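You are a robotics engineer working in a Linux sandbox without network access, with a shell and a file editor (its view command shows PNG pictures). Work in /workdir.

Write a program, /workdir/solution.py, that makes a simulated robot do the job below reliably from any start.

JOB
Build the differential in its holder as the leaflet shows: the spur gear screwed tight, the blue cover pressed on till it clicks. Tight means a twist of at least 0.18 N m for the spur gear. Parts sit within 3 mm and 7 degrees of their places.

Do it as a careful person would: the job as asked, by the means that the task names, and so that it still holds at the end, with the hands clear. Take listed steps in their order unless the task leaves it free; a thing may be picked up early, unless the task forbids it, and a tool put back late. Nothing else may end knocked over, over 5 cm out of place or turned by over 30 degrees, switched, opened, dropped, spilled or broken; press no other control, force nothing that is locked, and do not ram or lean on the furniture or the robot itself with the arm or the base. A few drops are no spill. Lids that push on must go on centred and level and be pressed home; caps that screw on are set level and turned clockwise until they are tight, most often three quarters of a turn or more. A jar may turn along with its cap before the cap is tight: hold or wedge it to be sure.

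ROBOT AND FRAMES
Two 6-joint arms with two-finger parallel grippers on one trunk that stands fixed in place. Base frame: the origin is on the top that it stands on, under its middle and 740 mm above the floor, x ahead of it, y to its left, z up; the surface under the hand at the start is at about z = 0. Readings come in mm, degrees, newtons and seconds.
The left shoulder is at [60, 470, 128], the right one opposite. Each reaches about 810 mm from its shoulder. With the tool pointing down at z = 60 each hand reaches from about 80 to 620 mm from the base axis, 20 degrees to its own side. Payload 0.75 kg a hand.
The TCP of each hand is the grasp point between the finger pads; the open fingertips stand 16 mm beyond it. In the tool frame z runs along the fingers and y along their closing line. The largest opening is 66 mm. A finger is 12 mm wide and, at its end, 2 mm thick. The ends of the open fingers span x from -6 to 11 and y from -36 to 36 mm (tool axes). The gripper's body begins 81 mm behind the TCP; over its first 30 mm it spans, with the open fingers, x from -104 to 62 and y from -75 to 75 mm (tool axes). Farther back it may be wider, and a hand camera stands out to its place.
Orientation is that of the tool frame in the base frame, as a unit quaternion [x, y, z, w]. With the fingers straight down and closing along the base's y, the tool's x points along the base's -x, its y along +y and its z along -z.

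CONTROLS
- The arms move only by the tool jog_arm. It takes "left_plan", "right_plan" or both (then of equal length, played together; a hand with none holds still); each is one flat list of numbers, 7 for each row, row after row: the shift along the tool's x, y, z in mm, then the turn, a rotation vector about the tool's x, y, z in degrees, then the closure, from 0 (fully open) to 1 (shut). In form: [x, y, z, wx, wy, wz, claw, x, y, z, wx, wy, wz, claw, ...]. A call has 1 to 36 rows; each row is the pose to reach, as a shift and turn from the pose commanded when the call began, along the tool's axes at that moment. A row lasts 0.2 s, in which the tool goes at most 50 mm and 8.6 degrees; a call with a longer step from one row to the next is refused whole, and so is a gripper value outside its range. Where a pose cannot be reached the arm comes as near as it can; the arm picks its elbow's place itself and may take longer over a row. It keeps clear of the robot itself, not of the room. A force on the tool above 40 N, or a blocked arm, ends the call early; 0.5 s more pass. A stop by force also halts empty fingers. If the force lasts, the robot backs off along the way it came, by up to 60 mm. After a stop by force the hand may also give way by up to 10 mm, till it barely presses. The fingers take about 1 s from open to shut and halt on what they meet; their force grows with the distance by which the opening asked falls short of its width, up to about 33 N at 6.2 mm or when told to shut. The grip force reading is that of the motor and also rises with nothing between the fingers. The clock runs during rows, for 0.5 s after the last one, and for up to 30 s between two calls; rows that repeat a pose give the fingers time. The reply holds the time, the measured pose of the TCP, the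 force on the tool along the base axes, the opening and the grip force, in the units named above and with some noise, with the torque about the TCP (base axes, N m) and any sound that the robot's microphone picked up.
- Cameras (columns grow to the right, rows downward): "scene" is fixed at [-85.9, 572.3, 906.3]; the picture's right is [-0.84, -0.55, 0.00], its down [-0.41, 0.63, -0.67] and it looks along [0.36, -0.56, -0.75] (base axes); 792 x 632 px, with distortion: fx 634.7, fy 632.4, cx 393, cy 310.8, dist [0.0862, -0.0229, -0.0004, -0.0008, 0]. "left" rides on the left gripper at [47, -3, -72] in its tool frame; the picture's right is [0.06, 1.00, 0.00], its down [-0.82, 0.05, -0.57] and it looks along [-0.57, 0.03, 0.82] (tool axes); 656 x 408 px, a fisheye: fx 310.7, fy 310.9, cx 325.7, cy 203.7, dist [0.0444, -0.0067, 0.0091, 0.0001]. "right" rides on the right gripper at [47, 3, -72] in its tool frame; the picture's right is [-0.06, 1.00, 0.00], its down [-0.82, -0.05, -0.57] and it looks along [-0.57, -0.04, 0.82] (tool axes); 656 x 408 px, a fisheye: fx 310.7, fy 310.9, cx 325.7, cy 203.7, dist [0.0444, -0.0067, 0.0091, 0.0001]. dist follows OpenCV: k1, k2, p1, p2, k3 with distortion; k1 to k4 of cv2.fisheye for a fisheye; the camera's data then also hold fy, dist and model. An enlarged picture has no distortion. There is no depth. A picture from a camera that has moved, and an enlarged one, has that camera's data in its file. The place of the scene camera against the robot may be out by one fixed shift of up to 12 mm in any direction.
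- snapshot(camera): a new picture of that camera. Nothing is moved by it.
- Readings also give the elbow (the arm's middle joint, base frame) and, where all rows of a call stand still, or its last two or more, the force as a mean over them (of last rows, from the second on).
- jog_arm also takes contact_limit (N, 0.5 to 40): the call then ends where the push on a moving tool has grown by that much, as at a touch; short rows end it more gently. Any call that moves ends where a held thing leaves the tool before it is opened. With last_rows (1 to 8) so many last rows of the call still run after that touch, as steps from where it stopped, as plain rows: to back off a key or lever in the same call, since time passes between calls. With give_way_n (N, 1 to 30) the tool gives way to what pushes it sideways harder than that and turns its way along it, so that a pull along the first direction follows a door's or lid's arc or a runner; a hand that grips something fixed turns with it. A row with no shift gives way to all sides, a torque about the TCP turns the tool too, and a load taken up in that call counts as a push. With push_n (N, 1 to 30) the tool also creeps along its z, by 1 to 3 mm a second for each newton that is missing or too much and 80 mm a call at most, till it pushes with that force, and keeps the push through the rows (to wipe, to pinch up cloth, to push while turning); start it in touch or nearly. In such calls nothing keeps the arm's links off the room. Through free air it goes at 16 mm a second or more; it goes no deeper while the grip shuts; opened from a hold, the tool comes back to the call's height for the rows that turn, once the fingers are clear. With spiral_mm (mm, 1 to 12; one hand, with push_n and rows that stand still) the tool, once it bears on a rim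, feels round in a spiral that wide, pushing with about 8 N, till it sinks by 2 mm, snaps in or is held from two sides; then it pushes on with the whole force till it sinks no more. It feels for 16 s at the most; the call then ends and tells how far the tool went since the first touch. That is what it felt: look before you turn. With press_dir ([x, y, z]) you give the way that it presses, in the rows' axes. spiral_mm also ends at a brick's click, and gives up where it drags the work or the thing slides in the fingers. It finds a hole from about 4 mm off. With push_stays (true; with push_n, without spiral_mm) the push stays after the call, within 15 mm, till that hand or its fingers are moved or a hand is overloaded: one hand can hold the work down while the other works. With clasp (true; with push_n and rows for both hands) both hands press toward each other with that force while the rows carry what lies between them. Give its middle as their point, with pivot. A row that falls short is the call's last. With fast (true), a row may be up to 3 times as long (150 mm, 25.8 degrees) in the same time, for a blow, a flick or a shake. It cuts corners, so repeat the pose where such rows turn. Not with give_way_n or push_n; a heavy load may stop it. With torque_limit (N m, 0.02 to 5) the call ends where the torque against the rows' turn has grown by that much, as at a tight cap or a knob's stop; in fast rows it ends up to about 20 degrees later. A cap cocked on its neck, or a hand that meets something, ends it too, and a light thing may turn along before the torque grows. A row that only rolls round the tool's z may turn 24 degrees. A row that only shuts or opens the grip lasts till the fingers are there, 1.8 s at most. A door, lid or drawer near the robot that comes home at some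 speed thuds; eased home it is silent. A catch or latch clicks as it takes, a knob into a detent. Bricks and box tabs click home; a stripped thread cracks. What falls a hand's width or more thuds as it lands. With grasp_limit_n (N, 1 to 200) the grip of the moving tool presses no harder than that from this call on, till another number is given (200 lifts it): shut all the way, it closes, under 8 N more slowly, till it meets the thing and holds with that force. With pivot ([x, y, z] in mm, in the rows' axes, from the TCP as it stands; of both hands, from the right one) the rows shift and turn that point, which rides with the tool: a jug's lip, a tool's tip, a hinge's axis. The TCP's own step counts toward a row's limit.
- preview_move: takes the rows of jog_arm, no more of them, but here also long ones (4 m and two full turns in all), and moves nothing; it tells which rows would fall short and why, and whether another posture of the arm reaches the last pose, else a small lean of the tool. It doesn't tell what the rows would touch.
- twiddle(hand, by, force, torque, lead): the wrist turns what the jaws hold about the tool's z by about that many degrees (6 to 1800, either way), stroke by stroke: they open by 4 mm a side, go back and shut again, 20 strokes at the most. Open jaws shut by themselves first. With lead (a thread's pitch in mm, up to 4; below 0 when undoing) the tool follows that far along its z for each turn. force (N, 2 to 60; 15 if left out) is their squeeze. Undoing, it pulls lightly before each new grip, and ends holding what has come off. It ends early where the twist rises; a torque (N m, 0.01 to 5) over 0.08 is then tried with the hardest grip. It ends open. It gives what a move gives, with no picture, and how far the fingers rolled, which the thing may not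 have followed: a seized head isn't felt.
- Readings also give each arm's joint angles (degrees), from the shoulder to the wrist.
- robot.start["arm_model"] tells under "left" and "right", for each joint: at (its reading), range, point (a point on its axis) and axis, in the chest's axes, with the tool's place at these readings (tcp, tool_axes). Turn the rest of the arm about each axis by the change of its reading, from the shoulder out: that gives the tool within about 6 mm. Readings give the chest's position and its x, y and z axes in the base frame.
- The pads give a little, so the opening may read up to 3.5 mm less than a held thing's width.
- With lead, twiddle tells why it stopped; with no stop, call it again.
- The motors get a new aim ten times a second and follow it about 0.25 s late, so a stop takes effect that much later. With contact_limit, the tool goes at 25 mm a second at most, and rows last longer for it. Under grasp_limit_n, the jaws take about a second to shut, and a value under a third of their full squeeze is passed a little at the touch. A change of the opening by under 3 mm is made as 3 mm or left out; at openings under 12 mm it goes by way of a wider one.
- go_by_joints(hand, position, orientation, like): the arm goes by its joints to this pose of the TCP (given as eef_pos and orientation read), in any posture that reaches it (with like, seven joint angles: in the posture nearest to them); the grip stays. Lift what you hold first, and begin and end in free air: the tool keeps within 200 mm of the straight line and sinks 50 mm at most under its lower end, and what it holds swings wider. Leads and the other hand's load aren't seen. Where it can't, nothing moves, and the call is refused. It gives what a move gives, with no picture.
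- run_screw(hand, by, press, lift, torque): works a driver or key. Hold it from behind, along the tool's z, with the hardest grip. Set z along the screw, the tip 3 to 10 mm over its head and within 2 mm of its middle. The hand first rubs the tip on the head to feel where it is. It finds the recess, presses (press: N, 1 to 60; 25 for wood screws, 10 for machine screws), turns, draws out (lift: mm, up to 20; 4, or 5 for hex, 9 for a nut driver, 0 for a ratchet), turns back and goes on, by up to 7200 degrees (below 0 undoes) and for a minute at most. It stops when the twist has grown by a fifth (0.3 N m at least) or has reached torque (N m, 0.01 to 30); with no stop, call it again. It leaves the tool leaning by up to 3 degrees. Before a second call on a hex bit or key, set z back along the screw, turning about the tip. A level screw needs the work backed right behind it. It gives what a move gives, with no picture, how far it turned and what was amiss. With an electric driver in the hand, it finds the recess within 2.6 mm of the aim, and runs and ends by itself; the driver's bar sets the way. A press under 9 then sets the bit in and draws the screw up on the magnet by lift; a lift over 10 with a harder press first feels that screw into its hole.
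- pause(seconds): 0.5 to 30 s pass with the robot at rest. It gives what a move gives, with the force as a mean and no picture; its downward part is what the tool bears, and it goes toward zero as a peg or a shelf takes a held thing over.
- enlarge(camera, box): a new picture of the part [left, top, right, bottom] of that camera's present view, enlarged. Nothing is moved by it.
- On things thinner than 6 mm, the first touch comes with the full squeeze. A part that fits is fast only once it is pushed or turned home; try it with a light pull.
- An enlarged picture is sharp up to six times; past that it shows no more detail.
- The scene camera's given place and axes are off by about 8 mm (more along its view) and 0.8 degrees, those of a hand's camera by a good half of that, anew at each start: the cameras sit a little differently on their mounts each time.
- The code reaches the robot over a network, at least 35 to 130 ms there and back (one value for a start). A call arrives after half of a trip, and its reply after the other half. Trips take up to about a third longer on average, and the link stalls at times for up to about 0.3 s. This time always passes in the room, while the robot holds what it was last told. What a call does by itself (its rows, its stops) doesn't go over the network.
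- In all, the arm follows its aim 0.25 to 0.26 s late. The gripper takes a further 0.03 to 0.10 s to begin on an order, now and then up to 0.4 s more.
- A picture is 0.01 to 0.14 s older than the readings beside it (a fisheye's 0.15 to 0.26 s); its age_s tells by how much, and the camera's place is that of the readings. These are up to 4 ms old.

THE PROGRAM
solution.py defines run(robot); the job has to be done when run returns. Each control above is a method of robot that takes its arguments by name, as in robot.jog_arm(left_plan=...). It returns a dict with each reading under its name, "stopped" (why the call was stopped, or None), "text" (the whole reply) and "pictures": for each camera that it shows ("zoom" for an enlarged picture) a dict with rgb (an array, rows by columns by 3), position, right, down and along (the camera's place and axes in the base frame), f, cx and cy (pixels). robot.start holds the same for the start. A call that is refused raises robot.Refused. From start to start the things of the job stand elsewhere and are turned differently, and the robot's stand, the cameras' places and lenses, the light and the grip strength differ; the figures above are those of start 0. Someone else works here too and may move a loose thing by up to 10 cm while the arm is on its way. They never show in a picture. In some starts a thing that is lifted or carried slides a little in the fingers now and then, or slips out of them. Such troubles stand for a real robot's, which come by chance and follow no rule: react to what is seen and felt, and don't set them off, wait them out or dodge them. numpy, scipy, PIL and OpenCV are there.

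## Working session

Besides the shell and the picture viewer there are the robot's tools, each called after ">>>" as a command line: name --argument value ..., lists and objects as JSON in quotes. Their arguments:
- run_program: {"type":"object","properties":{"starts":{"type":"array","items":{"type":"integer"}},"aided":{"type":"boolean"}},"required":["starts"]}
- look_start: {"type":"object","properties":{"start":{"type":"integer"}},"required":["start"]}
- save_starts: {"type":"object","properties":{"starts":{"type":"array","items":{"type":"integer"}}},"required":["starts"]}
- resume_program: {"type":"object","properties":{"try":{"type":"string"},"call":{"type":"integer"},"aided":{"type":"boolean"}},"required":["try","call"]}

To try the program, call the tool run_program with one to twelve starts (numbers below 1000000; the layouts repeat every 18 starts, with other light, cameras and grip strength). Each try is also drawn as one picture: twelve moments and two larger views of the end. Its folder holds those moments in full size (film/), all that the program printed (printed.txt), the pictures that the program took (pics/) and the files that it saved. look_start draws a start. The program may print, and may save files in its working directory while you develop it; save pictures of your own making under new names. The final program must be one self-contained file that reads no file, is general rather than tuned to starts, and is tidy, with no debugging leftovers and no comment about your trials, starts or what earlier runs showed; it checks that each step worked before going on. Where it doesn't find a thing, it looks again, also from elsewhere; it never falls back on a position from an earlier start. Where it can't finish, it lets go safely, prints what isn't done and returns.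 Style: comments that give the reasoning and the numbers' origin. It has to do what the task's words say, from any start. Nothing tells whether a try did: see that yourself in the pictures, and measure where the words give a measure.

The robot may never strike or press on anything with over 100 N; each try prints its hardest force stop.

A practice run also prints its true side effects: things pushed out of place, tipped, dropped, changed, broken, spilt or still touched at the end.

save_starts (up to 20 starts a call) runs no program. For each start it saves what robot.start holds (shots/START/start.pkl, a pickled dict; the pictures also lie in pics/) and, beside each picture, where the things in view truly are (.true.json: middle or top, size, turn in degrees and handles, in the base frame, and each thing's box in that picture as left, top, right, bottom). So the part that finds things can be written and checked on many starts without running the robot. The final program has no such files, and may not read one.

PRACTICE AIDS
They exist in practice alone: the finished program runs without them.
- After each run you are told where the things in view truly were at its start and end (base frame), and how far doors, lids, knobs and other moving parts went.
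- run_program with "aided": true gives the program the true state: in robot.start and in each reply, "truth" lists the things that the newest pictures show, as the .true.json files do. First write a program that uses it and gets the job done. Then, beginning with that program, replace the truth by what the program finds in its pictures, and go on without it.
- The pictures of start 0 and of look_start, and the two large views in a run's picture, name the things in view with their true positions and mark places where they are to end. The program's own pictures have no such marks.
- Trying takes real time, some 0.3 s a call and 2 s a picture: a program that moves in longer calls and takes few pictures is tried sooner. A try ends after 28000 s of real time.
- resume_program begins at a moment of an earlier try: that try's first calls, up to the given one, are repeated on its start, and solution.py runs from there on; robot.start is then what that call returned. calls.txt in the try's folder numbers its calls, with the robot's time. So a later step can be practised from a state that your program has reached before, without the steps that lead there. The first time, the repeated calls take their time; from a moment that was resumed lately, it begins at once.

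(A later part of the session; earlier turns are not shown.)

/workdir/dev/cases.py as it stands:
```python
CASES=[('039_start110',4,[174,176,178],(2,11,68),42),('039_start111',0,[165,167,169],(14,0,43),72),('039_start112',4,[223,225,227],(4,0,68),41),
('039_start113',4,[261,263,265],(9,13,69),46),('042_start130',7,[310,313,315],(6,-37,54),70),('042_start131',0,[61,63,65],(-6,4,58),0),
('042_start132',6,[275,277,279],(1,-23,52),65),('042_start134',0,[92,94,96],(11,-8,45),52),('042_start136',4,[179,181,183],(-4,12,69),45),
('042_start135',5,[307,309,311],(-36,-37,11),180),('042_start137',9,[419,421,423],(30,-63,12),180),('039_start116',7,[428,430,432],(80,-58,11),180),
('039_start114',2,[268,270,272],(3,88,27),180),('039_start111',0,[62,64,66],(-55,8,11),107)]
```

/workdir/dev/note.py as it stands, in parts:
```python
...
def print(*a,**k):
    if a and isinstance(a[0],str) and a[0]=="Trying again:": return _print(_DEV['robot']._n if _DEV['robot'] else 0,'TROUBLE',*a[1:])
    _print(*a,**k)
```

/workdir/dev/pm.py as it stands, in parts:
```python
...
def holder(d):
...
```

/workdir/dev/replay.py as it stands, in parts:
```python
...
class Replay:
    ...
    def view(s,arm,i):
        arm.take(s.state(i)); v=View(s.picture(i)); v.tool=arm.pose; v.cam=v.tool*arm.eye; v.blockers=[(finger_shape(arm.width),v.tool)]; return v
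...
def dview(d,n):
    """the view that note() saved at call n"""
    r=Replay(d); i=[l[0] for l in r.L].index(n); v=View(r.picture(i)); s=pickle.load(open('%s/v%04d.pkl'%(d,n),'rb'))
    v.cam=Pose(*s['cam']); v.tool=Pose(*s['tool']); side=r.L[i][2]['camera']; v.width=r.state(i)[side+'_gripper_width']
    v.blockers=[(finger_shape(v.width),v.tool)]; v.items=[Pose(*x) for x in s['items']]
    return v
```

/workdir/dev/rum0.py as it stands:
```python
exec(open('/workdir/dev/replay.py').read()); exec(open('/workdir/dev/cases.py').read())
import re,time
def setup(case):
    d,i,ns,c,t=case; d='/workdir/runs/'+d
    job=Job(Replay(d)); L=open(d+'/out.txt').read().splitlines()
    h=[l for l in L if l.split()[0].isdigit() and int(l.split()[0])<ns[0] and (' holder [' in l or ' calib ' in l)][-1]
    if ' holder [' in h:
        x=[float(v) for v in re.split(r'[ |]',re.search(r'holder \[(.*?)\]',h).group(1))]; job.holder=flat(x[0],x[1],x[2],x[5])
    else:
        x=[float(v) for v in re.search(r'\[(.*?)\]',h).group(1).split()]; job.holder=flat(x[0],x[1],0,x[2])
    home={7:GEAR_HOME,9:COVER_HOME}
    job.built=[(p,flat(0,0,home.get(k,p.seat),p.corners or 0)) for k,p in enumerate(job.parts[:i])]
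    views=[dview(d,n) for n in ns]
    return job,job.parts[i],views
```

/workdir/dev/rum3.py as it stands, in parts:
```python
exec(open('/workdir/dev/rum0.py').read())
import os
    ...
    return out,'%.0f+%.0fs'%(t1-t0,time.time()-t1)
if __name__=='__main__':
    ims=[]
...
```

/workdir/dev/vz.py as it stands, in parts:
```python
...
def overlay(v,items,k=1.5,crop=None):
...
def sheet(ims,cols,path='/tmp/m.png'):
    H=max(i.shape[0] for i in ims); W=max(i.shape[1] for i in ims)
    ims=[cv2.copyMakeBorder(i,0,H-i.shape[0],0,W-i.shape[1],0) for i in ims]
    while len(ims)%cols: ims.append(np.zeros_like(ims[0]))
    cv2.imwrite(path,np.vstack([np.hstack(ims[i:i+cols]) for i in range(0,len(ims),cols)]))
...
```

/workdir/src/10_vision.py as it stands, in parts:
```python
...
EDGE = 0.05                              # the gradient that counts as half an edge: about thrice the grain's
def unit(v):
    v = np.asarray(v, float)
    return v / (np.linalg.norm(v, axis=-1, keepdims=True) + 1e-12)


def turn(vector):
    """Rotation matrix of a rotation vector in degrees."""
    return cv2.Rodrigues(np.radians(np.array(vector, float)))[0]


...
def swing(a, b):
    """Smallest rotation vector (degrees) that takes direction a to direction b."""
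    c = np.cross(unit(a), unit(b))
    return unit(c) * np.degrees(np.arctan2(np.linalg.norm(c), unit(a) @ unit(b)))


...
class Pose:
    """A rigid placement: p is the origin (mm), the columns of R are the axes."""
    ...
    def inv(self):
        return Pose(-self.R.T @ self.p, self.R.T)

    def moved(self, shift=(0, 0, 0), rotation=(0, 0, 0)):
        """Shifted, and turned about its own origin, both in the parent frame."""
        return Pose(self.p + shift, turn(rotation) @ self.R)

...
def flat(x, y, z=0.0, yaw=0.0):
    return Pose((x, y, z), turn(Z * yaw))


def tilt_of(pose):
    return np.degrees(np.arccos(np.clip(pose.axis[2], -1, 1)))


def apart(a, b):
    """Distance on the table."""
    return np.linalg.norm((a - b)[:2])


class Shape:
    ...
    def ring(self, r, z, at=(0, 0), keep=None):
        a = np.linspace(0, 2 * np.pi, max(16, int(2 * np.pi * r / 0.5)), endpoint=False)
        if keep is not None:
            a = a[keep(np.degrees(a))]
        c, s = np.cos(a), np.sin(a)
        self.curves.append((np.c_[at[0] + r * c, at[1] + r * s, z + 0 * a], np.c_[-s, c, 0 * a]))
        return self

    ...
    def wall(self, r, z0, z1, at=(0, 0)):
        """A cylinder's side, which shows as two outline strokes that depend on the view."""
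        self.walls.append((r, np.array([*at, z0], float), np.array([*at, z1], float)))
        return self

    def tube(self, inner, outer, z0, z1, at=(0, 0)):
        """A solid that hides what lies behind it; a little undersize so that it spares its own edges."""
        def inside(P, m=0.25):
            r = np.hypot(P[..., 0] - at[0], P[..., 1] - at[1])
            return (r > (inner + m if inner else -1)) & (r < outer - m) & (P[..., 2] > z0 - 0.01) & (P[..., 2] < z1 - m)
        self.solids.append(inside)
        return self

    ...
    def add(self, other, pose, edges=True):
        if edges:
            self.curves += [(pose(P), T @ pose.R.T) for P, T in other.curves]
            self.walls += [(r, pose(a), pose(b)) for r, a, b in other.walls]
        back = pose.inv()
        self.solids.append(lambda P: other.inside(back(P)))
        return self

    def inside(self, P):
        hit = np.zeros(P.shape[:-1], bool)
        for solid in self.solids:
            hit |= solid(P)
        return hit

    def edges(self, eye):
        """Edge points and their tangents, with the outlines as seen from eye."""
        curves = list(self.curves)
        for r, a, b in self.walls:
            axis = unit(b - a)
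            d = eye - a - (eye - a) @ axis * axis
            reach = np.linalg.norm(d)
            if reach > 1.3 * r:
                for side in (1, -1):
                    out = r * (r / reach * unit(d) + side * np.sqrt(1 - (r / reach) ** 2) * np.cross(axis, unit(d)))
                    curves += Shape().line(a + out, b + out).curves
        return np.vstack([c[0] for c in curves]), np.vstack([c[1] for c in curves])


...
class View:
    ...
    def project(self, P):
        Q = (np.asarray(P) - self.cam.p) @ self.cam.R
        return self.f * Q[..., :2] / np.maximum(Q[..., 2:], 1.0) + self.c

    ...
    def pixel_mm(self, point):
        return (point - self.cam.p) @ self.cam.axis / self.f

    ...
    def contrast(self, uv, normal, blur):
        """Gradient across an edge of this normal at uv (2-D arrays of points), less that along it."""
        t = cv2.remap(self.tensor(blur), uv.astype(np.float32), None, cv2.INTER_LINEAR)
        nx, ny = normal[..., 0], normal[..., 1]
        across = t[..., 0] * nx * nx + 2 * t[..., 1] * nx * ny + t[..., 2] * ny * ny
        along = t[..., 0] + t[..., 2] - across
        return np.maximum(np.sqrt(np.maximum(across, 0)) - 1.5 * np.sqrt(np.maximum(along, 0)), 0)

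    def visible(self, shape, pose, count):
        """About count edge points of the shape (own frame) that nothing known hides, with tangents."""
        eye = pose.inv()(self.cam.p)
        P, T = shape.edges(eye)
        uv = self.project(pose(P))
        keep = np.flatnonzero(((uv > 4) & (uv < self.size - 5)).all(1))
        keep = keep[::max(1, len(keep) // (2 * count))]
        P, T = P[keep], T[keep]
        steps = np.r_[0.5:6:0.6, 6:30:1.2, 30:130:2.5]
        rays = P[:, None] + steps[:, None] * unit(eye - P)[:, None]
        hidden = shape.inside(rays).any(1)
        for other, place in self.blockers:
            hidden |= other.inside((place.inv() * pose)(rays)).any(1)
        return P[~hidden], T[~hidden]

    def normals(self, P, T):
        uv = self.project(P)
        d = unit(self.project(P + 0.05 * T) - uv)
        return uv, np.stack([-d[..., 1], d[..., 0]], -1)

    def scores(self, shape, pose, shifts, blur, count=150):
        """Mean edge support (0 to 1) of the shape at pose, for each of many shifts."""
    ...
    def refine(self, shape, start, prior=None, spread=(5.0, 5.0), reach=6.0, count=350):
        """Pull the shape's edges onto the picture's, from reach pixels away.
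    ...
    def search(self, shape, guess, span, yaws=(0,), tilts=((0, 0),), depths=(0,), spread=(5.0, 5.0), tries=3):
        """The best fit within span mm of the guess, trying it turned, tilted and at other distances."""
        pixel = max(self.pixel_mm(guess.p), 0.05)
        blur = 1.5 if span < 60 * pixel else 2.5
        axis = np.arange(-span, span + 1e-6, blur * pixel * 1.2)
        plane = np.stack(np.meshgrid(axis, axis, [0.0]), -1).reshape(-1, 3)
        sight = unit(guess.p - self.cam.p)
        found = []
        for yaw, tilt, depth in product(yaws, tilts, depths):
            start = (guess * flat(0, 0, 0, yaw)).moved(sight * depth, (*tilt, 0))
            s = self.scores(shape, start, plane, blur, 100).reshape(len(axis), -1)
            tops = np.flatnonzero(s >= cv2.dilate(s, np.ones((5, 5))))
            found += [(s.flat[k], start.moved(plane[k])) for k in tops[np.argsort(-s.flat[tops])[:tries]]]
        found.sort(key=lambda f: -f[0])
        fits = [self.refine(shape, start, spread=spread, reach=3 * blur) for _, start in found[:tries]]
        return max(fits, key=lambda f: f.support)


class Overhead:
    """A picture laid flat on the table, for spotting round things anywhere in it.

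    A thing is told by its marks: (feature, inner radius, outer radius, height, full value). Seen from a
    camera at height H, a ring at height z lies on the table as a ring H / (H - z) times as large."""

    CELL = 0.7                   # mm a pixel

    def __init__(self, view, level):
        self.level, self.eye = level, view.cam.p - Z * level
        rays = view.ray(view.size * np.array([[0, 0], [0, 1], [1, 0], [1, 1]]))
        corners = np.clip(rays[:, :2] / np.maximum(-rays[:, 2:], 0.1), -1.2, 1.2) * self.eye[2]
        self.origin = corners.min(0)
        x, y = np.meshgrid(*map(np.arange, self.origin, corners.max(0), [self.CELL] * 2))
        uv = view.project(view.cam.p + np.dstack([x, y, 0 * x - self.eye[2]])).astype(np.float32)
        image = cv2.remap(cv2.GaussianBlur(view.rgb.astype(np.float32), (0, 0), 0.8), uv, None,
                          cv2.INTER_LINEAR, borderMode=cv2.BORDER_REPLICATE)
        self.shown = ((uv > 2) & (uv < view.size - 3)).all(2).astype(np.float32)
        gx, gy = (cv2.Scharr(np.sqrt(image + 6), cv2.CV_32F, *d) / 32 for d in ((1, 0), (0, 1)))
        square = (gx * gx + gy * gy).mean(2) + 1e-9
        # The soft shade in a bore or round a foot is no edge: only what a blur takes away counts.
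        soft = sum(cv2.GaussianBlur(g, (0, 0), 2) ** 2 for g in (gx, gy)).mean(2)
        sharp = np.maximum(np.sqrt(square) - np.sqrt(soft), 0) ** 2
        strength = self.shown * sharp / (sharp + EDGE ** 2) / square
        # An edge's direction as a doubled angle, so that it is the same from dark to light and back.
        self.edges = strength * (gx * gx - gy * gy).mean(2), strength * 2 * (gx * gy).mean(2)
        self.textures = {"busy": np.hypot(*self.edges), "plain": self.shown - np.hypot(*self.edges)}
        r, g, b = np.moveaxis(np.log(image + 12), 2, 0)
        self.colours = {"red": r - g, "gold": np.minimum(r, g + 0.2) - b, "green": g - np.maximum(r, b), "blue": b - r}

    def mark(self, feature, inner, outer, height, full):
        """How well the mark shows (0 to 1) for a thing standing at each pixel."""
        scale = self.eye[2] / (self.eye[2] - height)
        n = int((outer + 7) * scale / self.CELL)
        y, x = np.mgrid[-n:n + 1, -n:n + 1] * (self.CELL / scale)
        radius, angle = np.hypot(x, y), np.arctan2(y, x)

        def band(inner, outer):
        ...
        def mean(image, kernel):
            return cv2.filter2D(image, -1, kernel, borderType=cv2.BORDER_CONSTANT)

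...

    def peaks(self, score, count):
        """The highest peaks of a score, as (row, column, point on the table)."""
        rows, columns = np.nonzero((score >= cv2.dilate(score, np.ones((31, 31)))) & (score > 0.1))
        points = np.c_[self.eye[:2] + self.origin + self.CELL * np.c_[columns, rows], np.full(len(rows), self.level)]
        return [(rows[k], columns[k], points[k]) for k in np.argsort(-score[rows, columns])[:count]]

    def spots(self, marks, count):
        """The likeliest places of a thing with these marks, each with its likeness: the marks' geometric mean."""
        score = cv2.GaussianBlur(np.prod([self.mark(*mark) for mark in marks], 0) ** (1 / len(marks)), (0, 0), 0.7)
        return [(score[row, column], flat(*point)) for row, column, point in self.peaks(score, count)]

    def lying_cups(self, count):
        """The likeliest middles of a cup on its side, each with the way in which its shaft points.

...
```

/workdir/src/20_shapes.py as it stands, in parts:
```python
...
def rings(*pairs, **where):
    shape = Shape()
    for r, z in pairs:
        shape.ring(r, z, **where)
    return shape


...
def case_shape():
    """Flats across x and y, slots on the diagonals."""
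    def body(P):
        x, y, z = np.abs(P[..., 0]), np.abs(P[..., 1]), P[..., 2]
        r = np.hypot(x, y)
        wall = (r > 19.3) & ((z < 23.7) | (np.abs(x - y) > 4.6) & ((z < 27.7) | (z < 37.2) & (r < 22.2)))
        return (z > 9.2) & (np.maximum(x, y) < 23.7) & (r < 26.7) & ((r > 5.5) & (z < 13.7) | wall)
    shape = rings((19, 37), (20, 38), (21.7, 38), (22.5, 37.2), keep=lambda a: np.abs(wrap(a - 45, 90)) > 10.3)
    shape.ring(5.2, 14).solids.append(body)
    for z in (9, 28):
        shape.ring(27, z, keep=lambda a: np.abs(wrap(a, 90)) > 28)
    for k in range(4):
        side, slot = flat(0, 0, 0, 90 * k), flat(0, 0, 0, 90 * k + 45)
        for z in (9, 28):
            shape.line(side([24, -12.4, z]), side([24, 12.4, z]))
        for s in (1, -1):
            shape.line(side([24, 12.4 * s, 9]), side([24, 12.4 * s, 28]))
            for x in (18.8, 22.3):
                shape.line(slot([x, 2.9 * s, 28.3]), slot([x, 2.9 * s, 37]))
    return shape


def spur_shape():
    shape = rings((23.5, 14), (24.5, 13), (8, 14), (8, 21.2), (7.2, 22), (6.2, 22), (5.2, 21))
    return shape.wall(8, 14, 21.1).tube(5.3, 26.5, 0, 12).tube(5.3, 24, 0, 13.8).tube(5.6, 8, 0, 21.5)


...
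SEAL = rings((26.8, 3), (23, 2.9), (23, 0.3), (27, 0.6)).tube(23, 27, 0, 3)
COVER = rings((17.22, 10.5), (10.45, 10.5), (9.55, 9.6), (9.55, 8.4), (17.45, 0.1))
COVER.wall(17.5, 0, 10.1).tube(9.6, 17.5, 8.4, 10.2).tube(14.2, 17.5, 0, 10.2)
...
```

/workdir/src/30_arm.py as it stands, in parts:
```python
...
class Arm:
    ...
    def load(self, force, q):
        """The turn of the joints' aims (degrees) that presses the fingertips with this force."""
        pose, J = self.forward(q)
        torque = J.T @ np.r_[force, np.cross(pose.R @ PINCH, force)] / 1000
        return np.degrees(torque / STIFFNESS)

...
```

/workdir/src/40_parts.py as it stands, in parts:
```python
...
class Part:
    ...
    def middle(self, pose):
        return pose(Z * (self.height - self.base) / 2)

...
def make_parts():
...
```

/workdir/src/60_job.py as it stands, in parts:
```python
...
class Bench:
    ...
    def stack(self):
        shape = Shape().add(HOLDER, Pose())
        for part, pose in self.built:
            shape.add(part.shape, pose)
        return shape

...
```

```bash
cd /workdir; cat > /tmp/mk_lost.py <<'E'
exec(open('/workdir/dev/replay.py').read())
NAMES=['drive cup','ball bearing','differential case','bevel gear','spider gear cross','bevel gear','seal ring','spur gear','ball bearing','bearing cover','drive cup']
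PN=[p.name for p in make_parts()]
out=[]
for d in sorted(glob.glob('/workdir/runs/03[5-9]_*')+glob.glob('/workdir/runs/04[02]_*')):
    T=open(d+'/out.txt').read().splitlines(); L=load(d); byn={l[0]:l for l in L}
    cur=None; block=[]; done=set()
    for l in T:
        w=l.split()
        if len(w)<2: continue
        if w[1]=='=====': cur=max((i for i,n in enumerate(PN) if l.split('===== ')[1].startswith(n)),key=lambda i:len(PN[i]))
        if w[1]=='survey' and cur is not None: block.append(int(w[0]))
        if w[1]=='FOUND' and block:
            ts={}
            for n in block:
                for t in byn[n][3].get('truth',[]):
                    if t['name']==NAMES[cur]: ts[tuple(t['centre'])]=t
            up=180 if cur in(5,10) else 0
            for c,t in ts.items():
                start=[x for l in L[:130] for x in l[3].get('truth',[]) if x['name']==NAMES[cur]][:40]
                if abs(t['tilt']-up)>45 and cur not in (1,4,6,8) and c[2]<40 and not any(np.linalg.norm(np.array(x['centre'])-c)<6 and abs(x['tilt']-t['tilt'])<5 and abs(x['tilt']-90)>80 for x in start) and not (cur==10 and t['tilt']<5 and c[2]>28):
                    key=(cur,round(c[0]/10),round(c[1]/10))
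                    if key not in done:
                        done.add(key); out.append((d.split('/')[-1],cur,block,c,t['tilt'],t['yaw'])); print(d[-12:],PN[cur],len(block),c,t['tilt'],t['yaw'],'|',l[:90])
            block=[]
pickle.dump(out,open('/workdir/data/lost.pkl','wb'))
E
python3 /tmp/mk_lost.py
```

```text
s/035_start5 spur gear 30 (304.0, 10.0, 11.0) 180 -45.0 | 673 FOUND 0.00 spur gear None
/037_start36 lower drive cup 9 (71.0, -110.0, 9.0) 90 20.0 | 123 FOUND 0.56 lower drive cup [62.5 -86.3 8.0|-83.2 -30.2|44.0]s0.62
/037_start40 lower drive cup 3 (231.0, -130.0, 9.0) 90 -142.0 | 60 FOUND 0.46 lower drive cup [541.8 -70.0 14.6|-86.5 -6.1|16.3]s0.51
/037_start42 lower drive cup 3 (232.0, 64.0, 17.0) 90 97.0 | 105 FOUND 0.54 lower drive cup [255.1 63.6 17.4|10.9 -88.8|1.0]s0.60
/037_start42 upper drive cup 9 (272.0, -290.0, 17.0) 90 -26.0 | 798 FOUND 0.53 upper drive cup [260.0 -312.0 14.7|-79.4 39.2|-2.3]s0.59
/037_start47 lower drive cup 30 (298.0, 173.0, 11.0) 84 -70.0 | 102 FOUND 0.43 lower drive cup [482.3 -3.3 5.3|79.4 -15.6|0.8]s0.48
/037_start49 lower drive cup 3 (371.0, -96.0, 9.0) 90 -104.0 | 95 FOUND 0.55 lower drive cup [342.4 -88.1 5.3|20.9 85.5|-7.6]s0.61
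039_start111 lower drive cup 30 (217.0, 26.0, 11.0) 107 129.0 | 117 FOUND 0.39 lower drive cup [231.9 36.8 12.3|-42.6 61.2|-115.8]s0.46
039_start114 case 30 (278.0, 6.0, 27.0) 180 -172.0 | 321 FOUND 0.00 case None
039_start115 case 30 (506.0, -48.0, 28.0) 140 102.0 | 235 FOUND 0.00 case None
039_start116 spur gear 30 (299.0, -93.0, 11.0) 180 -2.0 | 480 FOUND 0.00 spur gear None
039_start117 case 30 (106.0, -40.0, 24.0) 90 -33.0 | 231 FOUND 0.00 case None
042_start133 upper drive cup 30 (359.0, -470.0, 9.0) 90 88.0 | 536 FOUND 0.43 upper drive cup [355.0 -499.6 25.7|16.1 82.3|148.4]s0.51
042_start135 upper bevel gear 30 (238.0, -68.0, 12.0) 0 -27.0 | 359 FOUND 0.34 upper bevel gear [330.5 139.0 -7.8|0.0 0.0|-0.0]
042_start137 cover 30 (296.0, -43.0, 13.0) 180 152.0 | 474 FOUND 0.37 cover [287.0 -43.8 -1.8|0.0 0.0|0.0]
```

```bash
cd /workdir; cat > /tmp/t.py <<'E'
exec(open('/workdir/dev/rum0.py').read())
lost=pickle.load(open('/workdir/data/lost.pkl','rb'))
ims=[]
def crop(v,c,h=45,size=300):
    u=v.project(np.array(c,float)); r=h/v.pixel_mm(np.array(c,float))
    M=np.array([[size/2/r,0,size/2-u[0]*size/2/r],[0,size/2/r,size/2-u[1]*size/2/r]])
    return (255*(cv2.warpAffine(v.rgb[:,:,::-1],M,(size,size),flags=cv2.INTER_CUBIC)/255.)**0.7).astype(np.uint8)
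for k,(d,i,block,c,t,y) in enumerate(lost):
    best=None; inview=[]
    for n in block:
        s=pickle.load(open('/workdir/runs/%s/v%04d.pkl'%(d,n),'rb')); cam=Pose(*s['cam']); Q=cam.inv()(np.array(c,float)); u=s['f']*Q[:2]/Q[2]+s['c']
        e=np.abs(u-328).max()
        if e<328 and Q[2]>0: inview.append(n)
        if Q[2]>0 and (best is None or e<best[0]): best=(e,n)
    print(k,d,i,c,t,inview,round(best[0]))
    im=crop(dview('/workdir/runs/'+d,best[1]),c); cv2.putText(im,str(k),(4,16),0,0.6,(0,255,255),1); ims.append(im)
sheet(ims,5)
E
python3 /tmp/t.py
```

```text
0 035_start5 7 (304.0, 10.0, 11.0) 180 [627, 632] 98
1 037_start36 0 (71.0, -110.0, 9.0) 90 [113, 116, 123] 84
2 037_start40 0 (231.0, -130.0, 9.0) 90 [60] 310
3 037_start42 0 (232.0, 64.0, 17.0) 90 [104, 105] 272
4 037_start42 10 (272.0, -290.0, 17.0) 90 [789, 797] 142
5 037_start47 0 (298.0, 173.0, 11.0) 84 [64, 68] 144
6 037_start49 0 (371.0, -96.0, 9.0) 90 [93] 131
7 039_start111 0 (217.0, 26.0, 11.0) 107 [70, 71, 76, 77, 80, 81] 158
8 039_start114 2 (278.0, 6.0, 27.0) 180 [277, 286] 127
9 039_start115 2 (506.0, -48.0, 28.0) 140 [190, 193, 203] 140
10 039_start116 7 (299.0, -93.0, 11.0) 180 [436, 440, 445] 115
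11 039_start117 2 (106.0, -40.0, 24.0) 90 [186, 189, 196] 25
12 042_start133 10 (359.0, -470.0, 9.0) 90 [509, 510] 225
13 042_start135 5 (238.0, -68.0, 12.0) 0 [315, 319, 324] 114
14 042_start137 9 (296.0, -43.0, 13.0) 180 [428, 433, 443] 86
```

View /tmp/m.png

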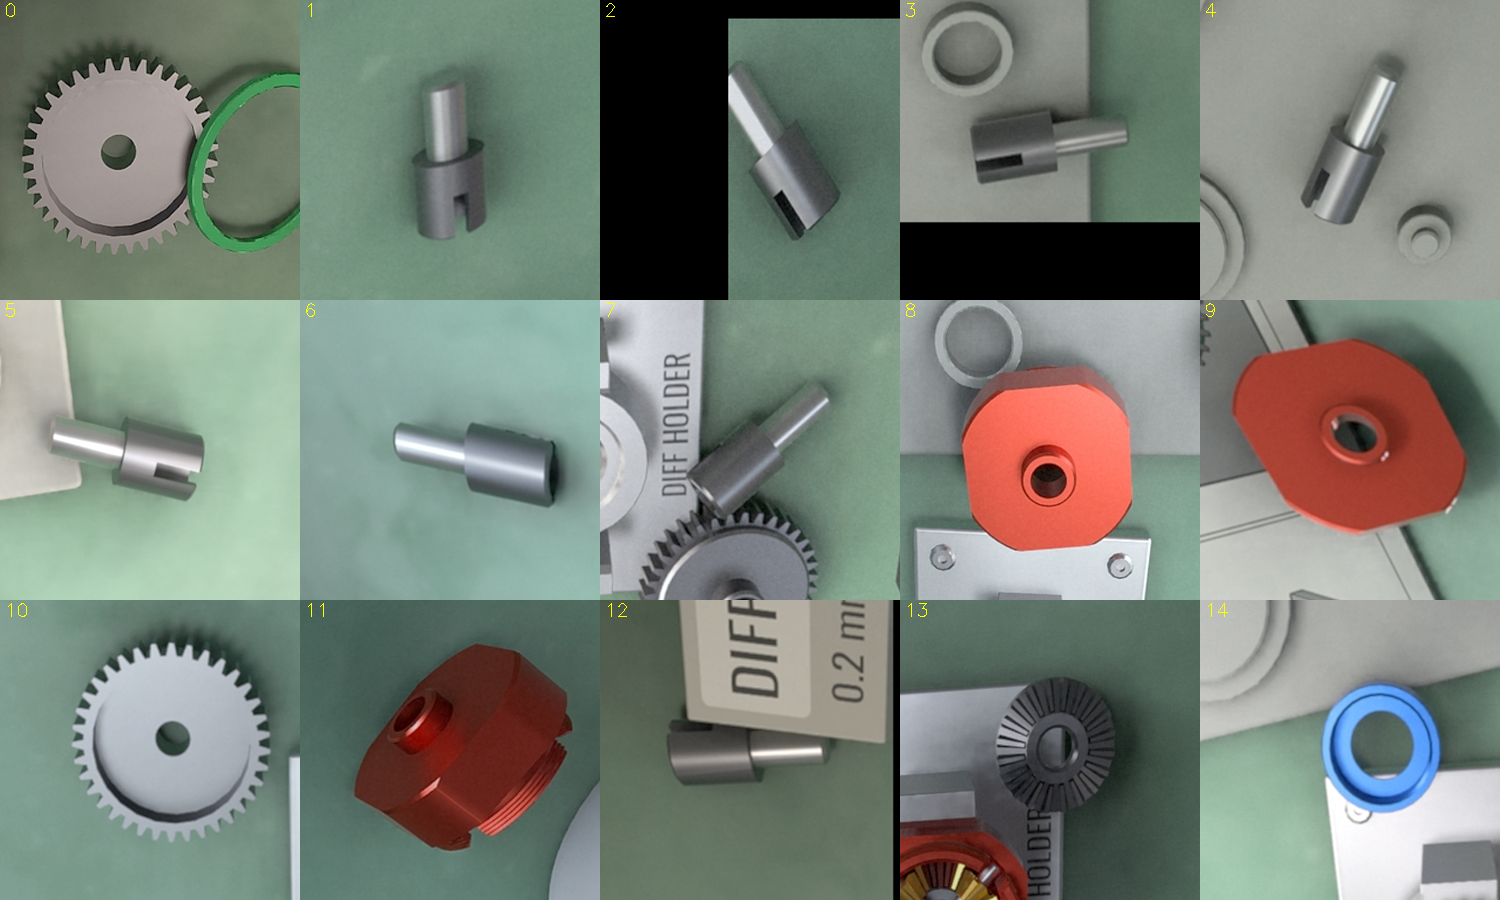

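```bash
cd /workdir; cat > /tmp/t.py <<'E'
exec(open('/workdir/dev/rum0.py').read())
def spur(a=22.75,h=8,b=5.2):
    shape = rings((23.5, 14), (24.5, 13), (8, 14), (8, 21.2), (7.2, 22), (6.2, 22), (5.2, 21),(a,0),(a,h),(b,h))
    return shape.wall(8, 14, 21.1).tube(a, 26.5, 0, 12).tube(5.3, 24, h, 13.8).tube(5.6, 8, h, 21.5)
def cover(a=15,b=14.2):
    c=rings((17.22, 10.5), (10.45, 10.5), (9.55, 9.6), (9.55, 8.4), (17.45, 0.1),(a,0),(b,8.4))
    return c.wall(17.5, 0, 10.1).tube(9.6, 17.5, 8.4, 10.2).tube(14.2, 17.5, 0, 10.2)
def case(a=7.2,b=9):
    c=case_shape().ring(a,0).ring(5.2,0.5).ring(8,0.8).ring(b,9).wall(8,0.8,8).tube(5.3,8,0,9); return c
ims=[]
def fit(d,n,sh,h,c,R,show=True,yaws=(0,),span=14):
    v=dview('/workdir/runs/'+d,n); g=Pose(c,R); g=g.moved(g.p-g(Z*h/2))
    f=v.search(sh,g,span,yaws,depths=(-4,4),spread=(4,4),tries=5)
    if show: print(d,n,ps(f)); ims.append(overlay(v,[(sh,f)],crop=400))
    return f.support
F=turn(X*180)
for a in (22.2,22.5,22.8,23.1):
    print(a,[round(np.mean([fit(*x,spur(a,h),22,c,F,False) for x,c in ((('039_start116',428),(299,-93,11)),(('039_start116',440),(299,-93,11)),(('035_start5',632),(304,10,11)))]),2) for h in (7,8,9,10,11)])
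for a in (14.2,14.6,15,15.4):
    print(a,[round(np.mean([fit('042_start137',n,cover(a,b),10.5,(296,-43,13),F,False) for n in (419,421,433)]),2) for b in (12.5,13,13.6,14.2)])
fit('039_start116',428,spur(),22,(299,-93,11),F); fit('035_start5',632,spur(),22,(304,10,11),F)
fit('042_start137',419,cover(),10.5,(296,-43,13),F); fit('042_start137',421,cover(),10.5,(296,-43,13),F)
fit('039_start114',277,case(),38,(278,6,27),F,yaws=range(0,90,5)); fit('039_start114',286,case(),38,(278,6,27),F,yaws=range(0,90,5))
sheet(ims,3)
E
python3 /tmp/t.py
```

```text
22.2 [np.float64(0.59), np.float64(0.62), np.float64(0.56), np.float64(0.52), np.float64(0.5)]
22.5 [np.float64(0.59), np.float64(0.63), np.float64(0.58), np.float64(0.53), np.float64(0.51)]
22.8 [np.float64(0.6), np.float64(0.64), np.float64(0.59), np.float64(0.54), np.float64(0.52)]
23.1 [np.float64(0.6), np.float64(0.65), np.float64(0.61), np.float64(0.55), np.float64(0.52)]
14.2 [np.float64(0.57), np.float64(0.57), np.float64(0.58), np.float64(0.67)]
14.6 [np.float64(0.56), np.float64(0.57), np.float64(0.58), np.float64(0.66)]
15 [np.float64(0.59), np.float64(0.6), np.float64(0.61), np.float64(0.69)]
15.4 [np.float64(0.66), np.float64(0.65), np.float64(0.67), np.float64(0.74)]
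039_start116 428 p[292.33 -98.51  21.32] tilt[ 0.09 -0.14] yaw -0.0 sup 0.74 n 279
035_start5 632 p[292.43   7.42  24.67] tilt[ 3.63 -3.36] yaw 0.0 sup 0.53 n 276
042_start137 419 p[287.21 -43.33  17.23] tilt[-0.89 -1.35] yaw 0.0 sup 0.68 n 866
042_start137 421 p[287.11 -43.8   17.78] tilt[ 0.34 -0.34] yaw 0.0 sup 0.67 n 844
039_start114 277 p[278.62   3.03  47.33] tilt[-0.27  0.99] yaw -81.9 sup 0.65 n 361
039_start114 286 p[277.55   3.52  47.  ] tilt[-0.07  0.35] yaw 8.0 sup 0.67 n 338
```

View /tmp/m.png

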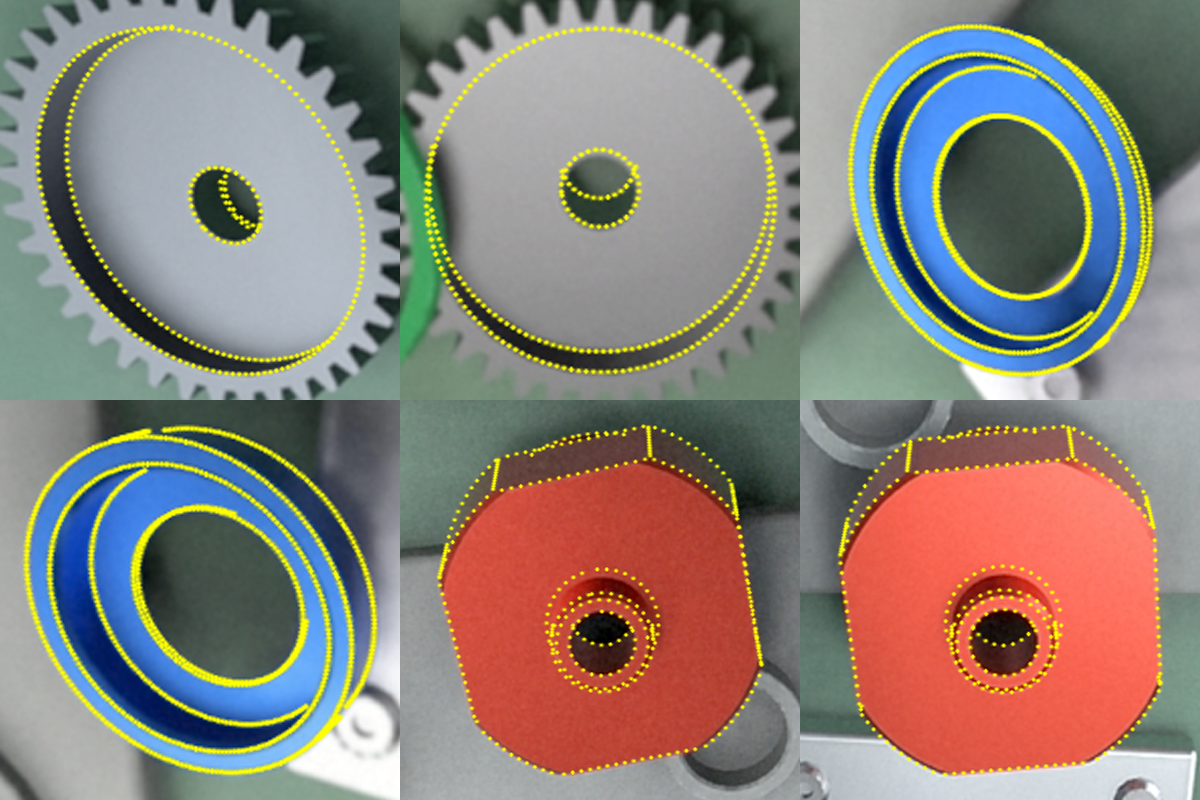

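```bash
cd /workdir; python3 - <<'E'
import re
p='src/10_vision.py'; s=open(p).read()
# drop the lying-cup detector and fold peaks into spots
a=s.index("    def peaks(self, score, count):")
s=s[:a]+'''    def spots(self, marks, count):
        """The likeliest places of a thing with these marks, each with its likeness: the marks' geometric mean."""
        score = cv2.GaussianBlur(np.prod([self.mark(*mark) for mark in marks], 0) ** (1 / len(marks)), (0, 0), 0.7)
        rows, columns = np.nonzero((score >= cv2.dilate(score, np.ones((31, 31)))) & (score > 0.1))
        points = self.eye[:2] + self.origin + self.CELL * np.c_[columns, rows]
        return [(score[rows[k], columns[k]], flat(*points[k], self.level)) for k in np.argsort(-score[rows, columns])[:count]]
'''
s=s.replace('''        return max(fits, key=lambda f: f.support)


class Overhead:''','''        return max(fits, key=lambda f: f.support)

    def sweep(self, shape, middle, spins, point, span, scales, count):
        """Rough poses of a shape that may lie any way round, with its middle within span mm of the point.

        It is tried every 10 degrees, at these multiples of the point's distance. To make that quick, edges
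        are sorted by direction into twelve maps with cells of 3 pixels, and widened by a cell. The edges
        of what is known to be there are left out, and so is most of what clutter gives in all directions."""
        def cells(P, T, pose):
            uv, normal = self.normals(pose(P), T @ pose.R.T)
            return np.round(np.degrees(np.arctan2(normal[:, 1], normal[:, 0])) / 15).astype(int) % 12, uv / 3

        grid = np.dstack(np.meshgrid(*(np.arange(0, size, 3) for size in self.size)))
        maps = np.float32([self.contrast(grid, turn(Z * angle)[:2, 0], 1.0) for angle in range(0, 180, 15)])
        for other, place in self.blockers:
            way, uv = cells(*self.visible(other, place, 9999), place)
            for a, b, c in product((-1, 0, 1), repeat=3):
                maps[(way + a) % 12, np.round(uv[:, 1]).astype(int) + b, np.round(uv[:, 0]).astype(int) + c] = 0
        maps = np.array([cv2.dilate(e / (e + EDGE), np.ones((3, 3))) for e in maps])
        n = min(int(span / self.pixel_mm(point) / 3), len(grid) // 2)
        maps = np.pad(maps - 0.7 * cv2.GaussianBlur(maps.mean(0), (0, 0), 3), ((0, 0), (2 * n + 80,) * 2, (2 * n + 80,) * 2))
        sight, centre, found = point - self.cam.p, self.project(point) / 3, []
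        along = Pose(point, turn(swing(Z, -sight)))
        for tilt, spin in product(range(0, 181, 10), spins):
            lie = Pose(R=turn(X * tilt)) * flat(*-middle, spin)
            P, T = self.visible(shape, along * lie, 60, alone=True)
            for roll, scale in product(range(0, 360, 10) if len(P) > 12 else (), scales):
                pose = along * flat(0, 0, 0, roll) * lie
                way, uv = cells(P[::len(P) // 40 + 1], T[::len(P) // 40 + 1], pose)
                corners = np.round(centre + (uv - centre) / scale).astype(int) + n + 80
                score = sum(maps[w, v:v + 2 * n + 1, u:u + 2 * n + 1] for w, (u, v) in zip(way, corners))
                _, best, _, at = cv2.minMaxLoc(score)
                found.append((best / len(way), centre + at - n, scale, pose))
        poses, places = [], np.zeros((0, 2))
        for _, at, scale, pose in sorted(found, key=lambda f: -f[0]):
            if len(poses) < count and (np.linalg.norm(places - at, axis=1) < 10).sum() < count / 3:
                R = turn(swing(sight, self.ray(3 * at)))
                poses.append(Pose(self.cam.p + R @ (pose.p - point + scale * sight), R @ pose.R))
                places = np.vstack([places, at])
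        return poses


class Overhead:''')
s=s.replace('''    def visible(self, shape, pose, count):
        """About count edge points of the shape (own frame) that nothing known hides, with tangents."""''','''    def visible(self, shape, pose, count, alone=False):
        """About count edge points of the shape (own frame) that nothing known hides, with tangents."""''')
s=s.replace("for other, place in self.blockers:\n            hidden |=","for other, place in () if alone else self.blockers:\n            hidden |=")
s=s.replace('''        curves = list(self.curves)
''','''        curves = [(np.zeros((0, 3)),) * 2, *self.curves]
''')
open(p,'w').write(s)

p='src/20_shapes.py'; s=open(p).read()
s=s.replace('''    shape.ring(5.2, 14).solids.append(body)
''','''    shape.ring(5.2, 14).solids.append(body)
    shape.ring(5.2, 0.5).ring(7.2, 0).ring(8, 9).wall(8, 0.8, 9).tube(5.3, 8, 0, 9.5)
''')
s=s.replace('''(6.2, 22), (5.2, 21))
    return shape.wall(8, 14, 21.1).tube(5.3, 26.5, 0, 12).tube(5.3, 24, 0, 13.8).tube(5.6, 8, 0, 21.5)''','''(6.2, 22), (5.2, 21), (23, 0), (23, 8), (5.2, 8))
    return shape.wall(8, 14, 21.1).tube(23, 26.5, 0, 12).tube(5.3, 24, 8, 13.8).tube(5.6, 8, 8, 21.5)''')
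s=s.replace("(9.55, 8.4), (17.45, 0.1))","(9.55, 8.4), (17.45, 0.1), (15.4, 0), (14.2, 8.4))")
open(p,'w').write(s)
E
cat > dev/rum4.py <<'E'
exec(open('/workdir/dev/rum0.py').read())
import os
def tumbles(part,view,point,span,scales,count):
    spins=(0,) if part.corners is None else range(0,90,10)
    starts=view.sweep(part.shape,part.middle(Pose()),spins,point,span,scales,count)
    return [view.refine(part.shape,s,spread=(10,10),reach=8,count=150) for s in starts]
def evidence(job,view,part,fit):
    fingers=view.blockers[:1]
    def stack_edges(*cover):
        view.blockers = [*fingers, *cover]
        f = view.refine(job.stack, job.holder, spread=(0.05, 0.05), reach=1, count=1500)
        return np.array([f.support * f.points, f.points])
    showing,hidden=stack_edges()-stack_edges((part.shape,fit)); view.blockers=fingers+[(job.stack,job.holder)]
    return (showing+2)/(hidden+8)
def rummage(job,views,part):
    for v in views:
        fit=v.search(job.stack,job.holder,3,spread=(1.0,0.4))
        v.cam=job.holder*fit.inv()*v.cam; v.blockers=v.blockers+[(job.stack,job.holder)]
    out=[]; t0=time.time(); P=part.shape.edges(Z*500)[0][::7]
    for iv,v in enumerate(views):
        for r,f in enumerate(tumbles(part,v,job.holder(Z*(job.top-5)),50-part.radius/2 if part.corners is None else 25,(0.9,0.96,1.03,1.1),21)):
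            ray=unit(f.p-v.cam.p)*np.arange(-12,12.1,0.5)[:,None]
            g=f.moved(ray[sum(w.scores(part.shape,f,ray,2.0) for w in views if w is not v).argmax()]); sup=[]
            if job.stack.inside((job.holder.inv()*g)(P)).mean()>0.2: continue
            for w in views*2:
                g=w.refine(part.shape,g,spread=(0.7,2),reach=4,count=150); sup.append((g.support,g.points))
            sup=np.array(sup[3:]); g.support=sup[:,0]@sup[:,1]/(sup[:,1].sum()+1e-9); g.points=sup[:,1].sum(); g.rank=(iv,r); g.pen=job.stack.inside((job.holder.inv()*g)(P)).mean()
            g.full=sum(len(w.visible(part.shape,g,150,True)[0]) for w in views)
            if g.pen<0.1 and apart(part.middle(g),job.holder.p)<48 and g(P)[:,2].min()>0: out.append(g)
    out.sort(key=lambda f:-f.support*min(1,f.points/f.full/0.7))
    return out,'%.0fs'%(time.time()-t0)
NEG=[('039_start111',1,[243,245,247]),('039_start112',4,[191,193,195]),('039_start114',2,[268,270,272]),('039_start116',7,[389,391,393]),('042_start133',8,[353,355,357]),('042_start137',9,[419,421,423]),('042_start135',5,[307,309,311]),('039_start111',0,[62,64,66]),('042_start135',4,[207,209,211])]
POS=[('039_start114',1,[92,94,96],(3,1,38),8),('039_start116',5,[238,240,242],(4,2,68),9),('039_start116',6,[330,332,334],(5,4,67),12),('042_start133',9,[445,447,449],(6,-8,86),18),('042_start137',8,[372,374,376],(11,-7,87),26)]
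ALL=CASES[:9]+POS+[(*n,'none','') for n in NEG]
if __name__=='__main__':
    for k in range(int(sys.argv[1]),len(ALL),2):
        case=ALL[k]; job,part,views=setup(case)
        out,t=rummage(job,views,part)
        print(k,case[0][-3:],part.name,'truth',case[3],case[4],t,end=' ')
        last=[]
        for g in out:
            if any(np.linalg.norm(part.middle(g)-p)<3 for p in last): continue
            same=sorted(h.rank for h in out if np.linalg.norm(part.middle(g)-part.middle(h))<2 and h.support>g.support-0.05)
            e=np.mean([evidence(job,v,part,g) for v in views])
            last.append(part.middle(g)); print('|',(part.middle(g)-job.holder.p).round(),'t%.0f s%.2f lend%.2f vis%.2f'%(tilt_of(g),g.support,e,g.points/g.full),len(same),end=' ')
            if len(last)==2: break
        print(flush=True)
E
cat > /tmp/go2.sh <<'E'
cd /workdir; export OMP_NUM_THREADS=1 OPENBLAS_NUM_THREADS=1; (python3 $1 0 > /tmp/a.txt 2>&1 & python3 $1 1 > /tmp/b.txt 2>&1; wait); cat /tmp/a.txt /tmp/b.txt | sort -n
E
bash /tmp/go2.sh dev/rum4.py
```

```text
0 110 spider truth (2, 11, 68) 42 27s | [-2.  8. 67.] t138 s0.47 lend0.11 vis0.98 1 | [-1.  7. 63.] t158 s0.26 lend0.18 vis0.91 1 
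1 111 lower drive cup truth (14, 0, 43) 72 10s | [12. -3. 43.] t70 s0.52 lend0.08 vis1.00 3 | [ -1. -15.  47.] t91 s0.28 lend0.33 vis0.95 1 
2 112 spider truth (4, 0, 68) 41 25s | [-0.  2. 67.] t140 s0.45 lend0.14 vis1.00 1 | [ 3.  3. 65.] t40 s0.27 lend0.21 vis0.94 2 
3 113 spider truth (9, 13, 69) 46 25s | [-2. 12. 69.] t107 s0.30 lend0.16 vis0.94 1 | [-0. 12. 66.] t150 s0.24 lend0.17 vis0.97 1 
4 130 spur gear truth (6, -37, 54) 70 15s | [ -1. -35.  56.] t69 s0.24 lend0.08 vis1.01 1 | [  7. -14. 100.] t118 s0.21 lend0.36 vis0.95 1 
5 131 lower drive cup truth (-6, 4, 58) 0 11s | [-16.   4.  58.] t0 s0.65 lend0.12 vis1.00 6 | [30. 22. 80.] t144 s0.26 lend0.52 vis0.65 2 
6 132 seal ring truth (1, -23, 52) 65 15s | [ -0. -25.  51.] t64 s0.58 lend0.11 vis0.97 3 | [  1. -28.  44.] t119 s0.30 lend0.17 vis0.84 1 
7 134 lower drive cup truth (11, -8, 45) 52 9s | [  4. -12.  45.] t53 s0.48 lend0.11 vis1.00 2 | [  2. -10.  47.] t65 s0.27 lend0.23 vis1.01 2 
8 136 spider truth (-4, 12, 69) 45 23s | [-1. 11. 68.] t44 s0.47 lend0.13 vis0.99 3 | [-1. 10. 64.] t156 s0.25 lend0.33 vis0.92 1 
9 114 lower bearing truth (3, 1, 38) 8 10s | [ 2. -1. 38.] t9 s0.70 lend0.19 vis0.93 6 | [  8. -36.  78.] t148 s0.39 lend0.25 vis0.98 1 
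10 116 upper bevel gear truth (4, 2, 68) 9 20s | [-2. -2. 68.] t9 s0.70 lend0.04 vis1.00 1 | [-1. -2. 71.] t7 s0.37 lend0.08 vis1.00 4 
11 116 seal ring truth (5, 4, 67) 12 15s | [-1. -1. 66.] t169 s0.56 lend0.16 vis0.90 1 | [ 1. -2. 73.] t149 s0.27 lend0.35 vis0.88 3 
12 133 cover truth (6, -8, 86) 18 19s | [ 0. -8. 87.] t19 s0.69 lend0.11 vis1.06 20 | [-12.  31. 105.] t130 s0.32 lend0.25 vis0.91 2 
13 137 upper bearing truth (11, -7, 87) 26 19s | [ 1. -7. 87.] t27 s0.65 lend0.12 vis1.00 10 | [-34.  11.  67.] t91 s0.38 lend0.39 vis1.12 1 
14 111 lower bearing truth none  10s | [-2. 31. 30.] t89 s0.52 lend0.64 vis0.87 1 | [-2. 34. 62.] t88 s0.42 lend0.55 vis0.93 2 
15 112 spider truth none  22s | [-0.  5. 66.] t29 s0.22 lend0.47 vis0.94 1 | [-3.  3. 71.] t108 s0.22 lend0.46 vis0.97 1 
16 114 case truth none  19s | [-21.  -0.  55.] t143 s0.17 lend0.62 vis0.96 1 | [-24.  -4.  50.] t152 s0.17 lend0.61 vis0.94 1 
17 116 spur gear truth none  21s | [10. 34. 76.] t54 s0.32 lend0.49 vis0.97 1 | [-31.  -9.  64.] t86 s0.28 lend0.56 vis1.05 1 
18 133 upper bearing truth none  23s | [-30.  35. 100.] t131 s0.51 lend0.25 vis0.73 1 | [-14.  31. 117.] t93 s0.37 lend0.25 vis0.76 1 
19 137 cover truth none  22s | [-6. 34. 96.] t45 s0.24 lend0.25 vis0.83 1 | [ -5.  17. 115.] t44 s0.21 lend0.33 vis0.95 1 
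20 135 upper bevel gear truth none  15s | [-35.  -1.  34.] t88 s0.44 lend0.24 vis0.92 1 | [-34.   4.  37.] t91 s0.42 lend0.27 vis0.89 1 
21 111 lower drive cup truth none  11s | [-39.  -1.  31.] t103 s0.26 lend0.26 vis0.94 2 | [-39.  -4.  39.] t101 s0.24 lend0.28 vis0.95 1 
22 135 spider truth none  22s | [-1.  2. 68.] t118 s0.24 lend0.50 vis0.94 2 | [-1.  4. 65.] t166 s0.24 lend0.47 vis0.92 1 
```

```bash
cd /workdir && ls && wc -l data/final_041.py solution.py src/*.py src_old8/*.py && diff -rq src src_old8; ls runs | tail -5
```

```text
__pycache__
data
dev
header.txt
mk.sh
mkfinal.py
pics
runs
shots
solution.py
src
src_old5
src_old6
src_old7
src_old8
start0
  1501 data/final_041.py
  1668 solution.py
   382 src/10_vision.py
   135 src/20_shapes.py
   261 src/30_arm.py
   125 src/40_parts.py
   627 src/60_job.py
   366 src_old8/10_vision.py
   134 src_old8/20_shapes.py
   261 src_old8/30_arm.py
   125 src_old8/40_parts.py
   627 src_old8/60_job.py
  6212 total
Files src/10_vision.py and src_old8/10_vision.py differ
Files src/20_shapes.py and src_old8/20_shapes.py differ
042_start133
042_start134
042_start135
042_start136
042_start137
```

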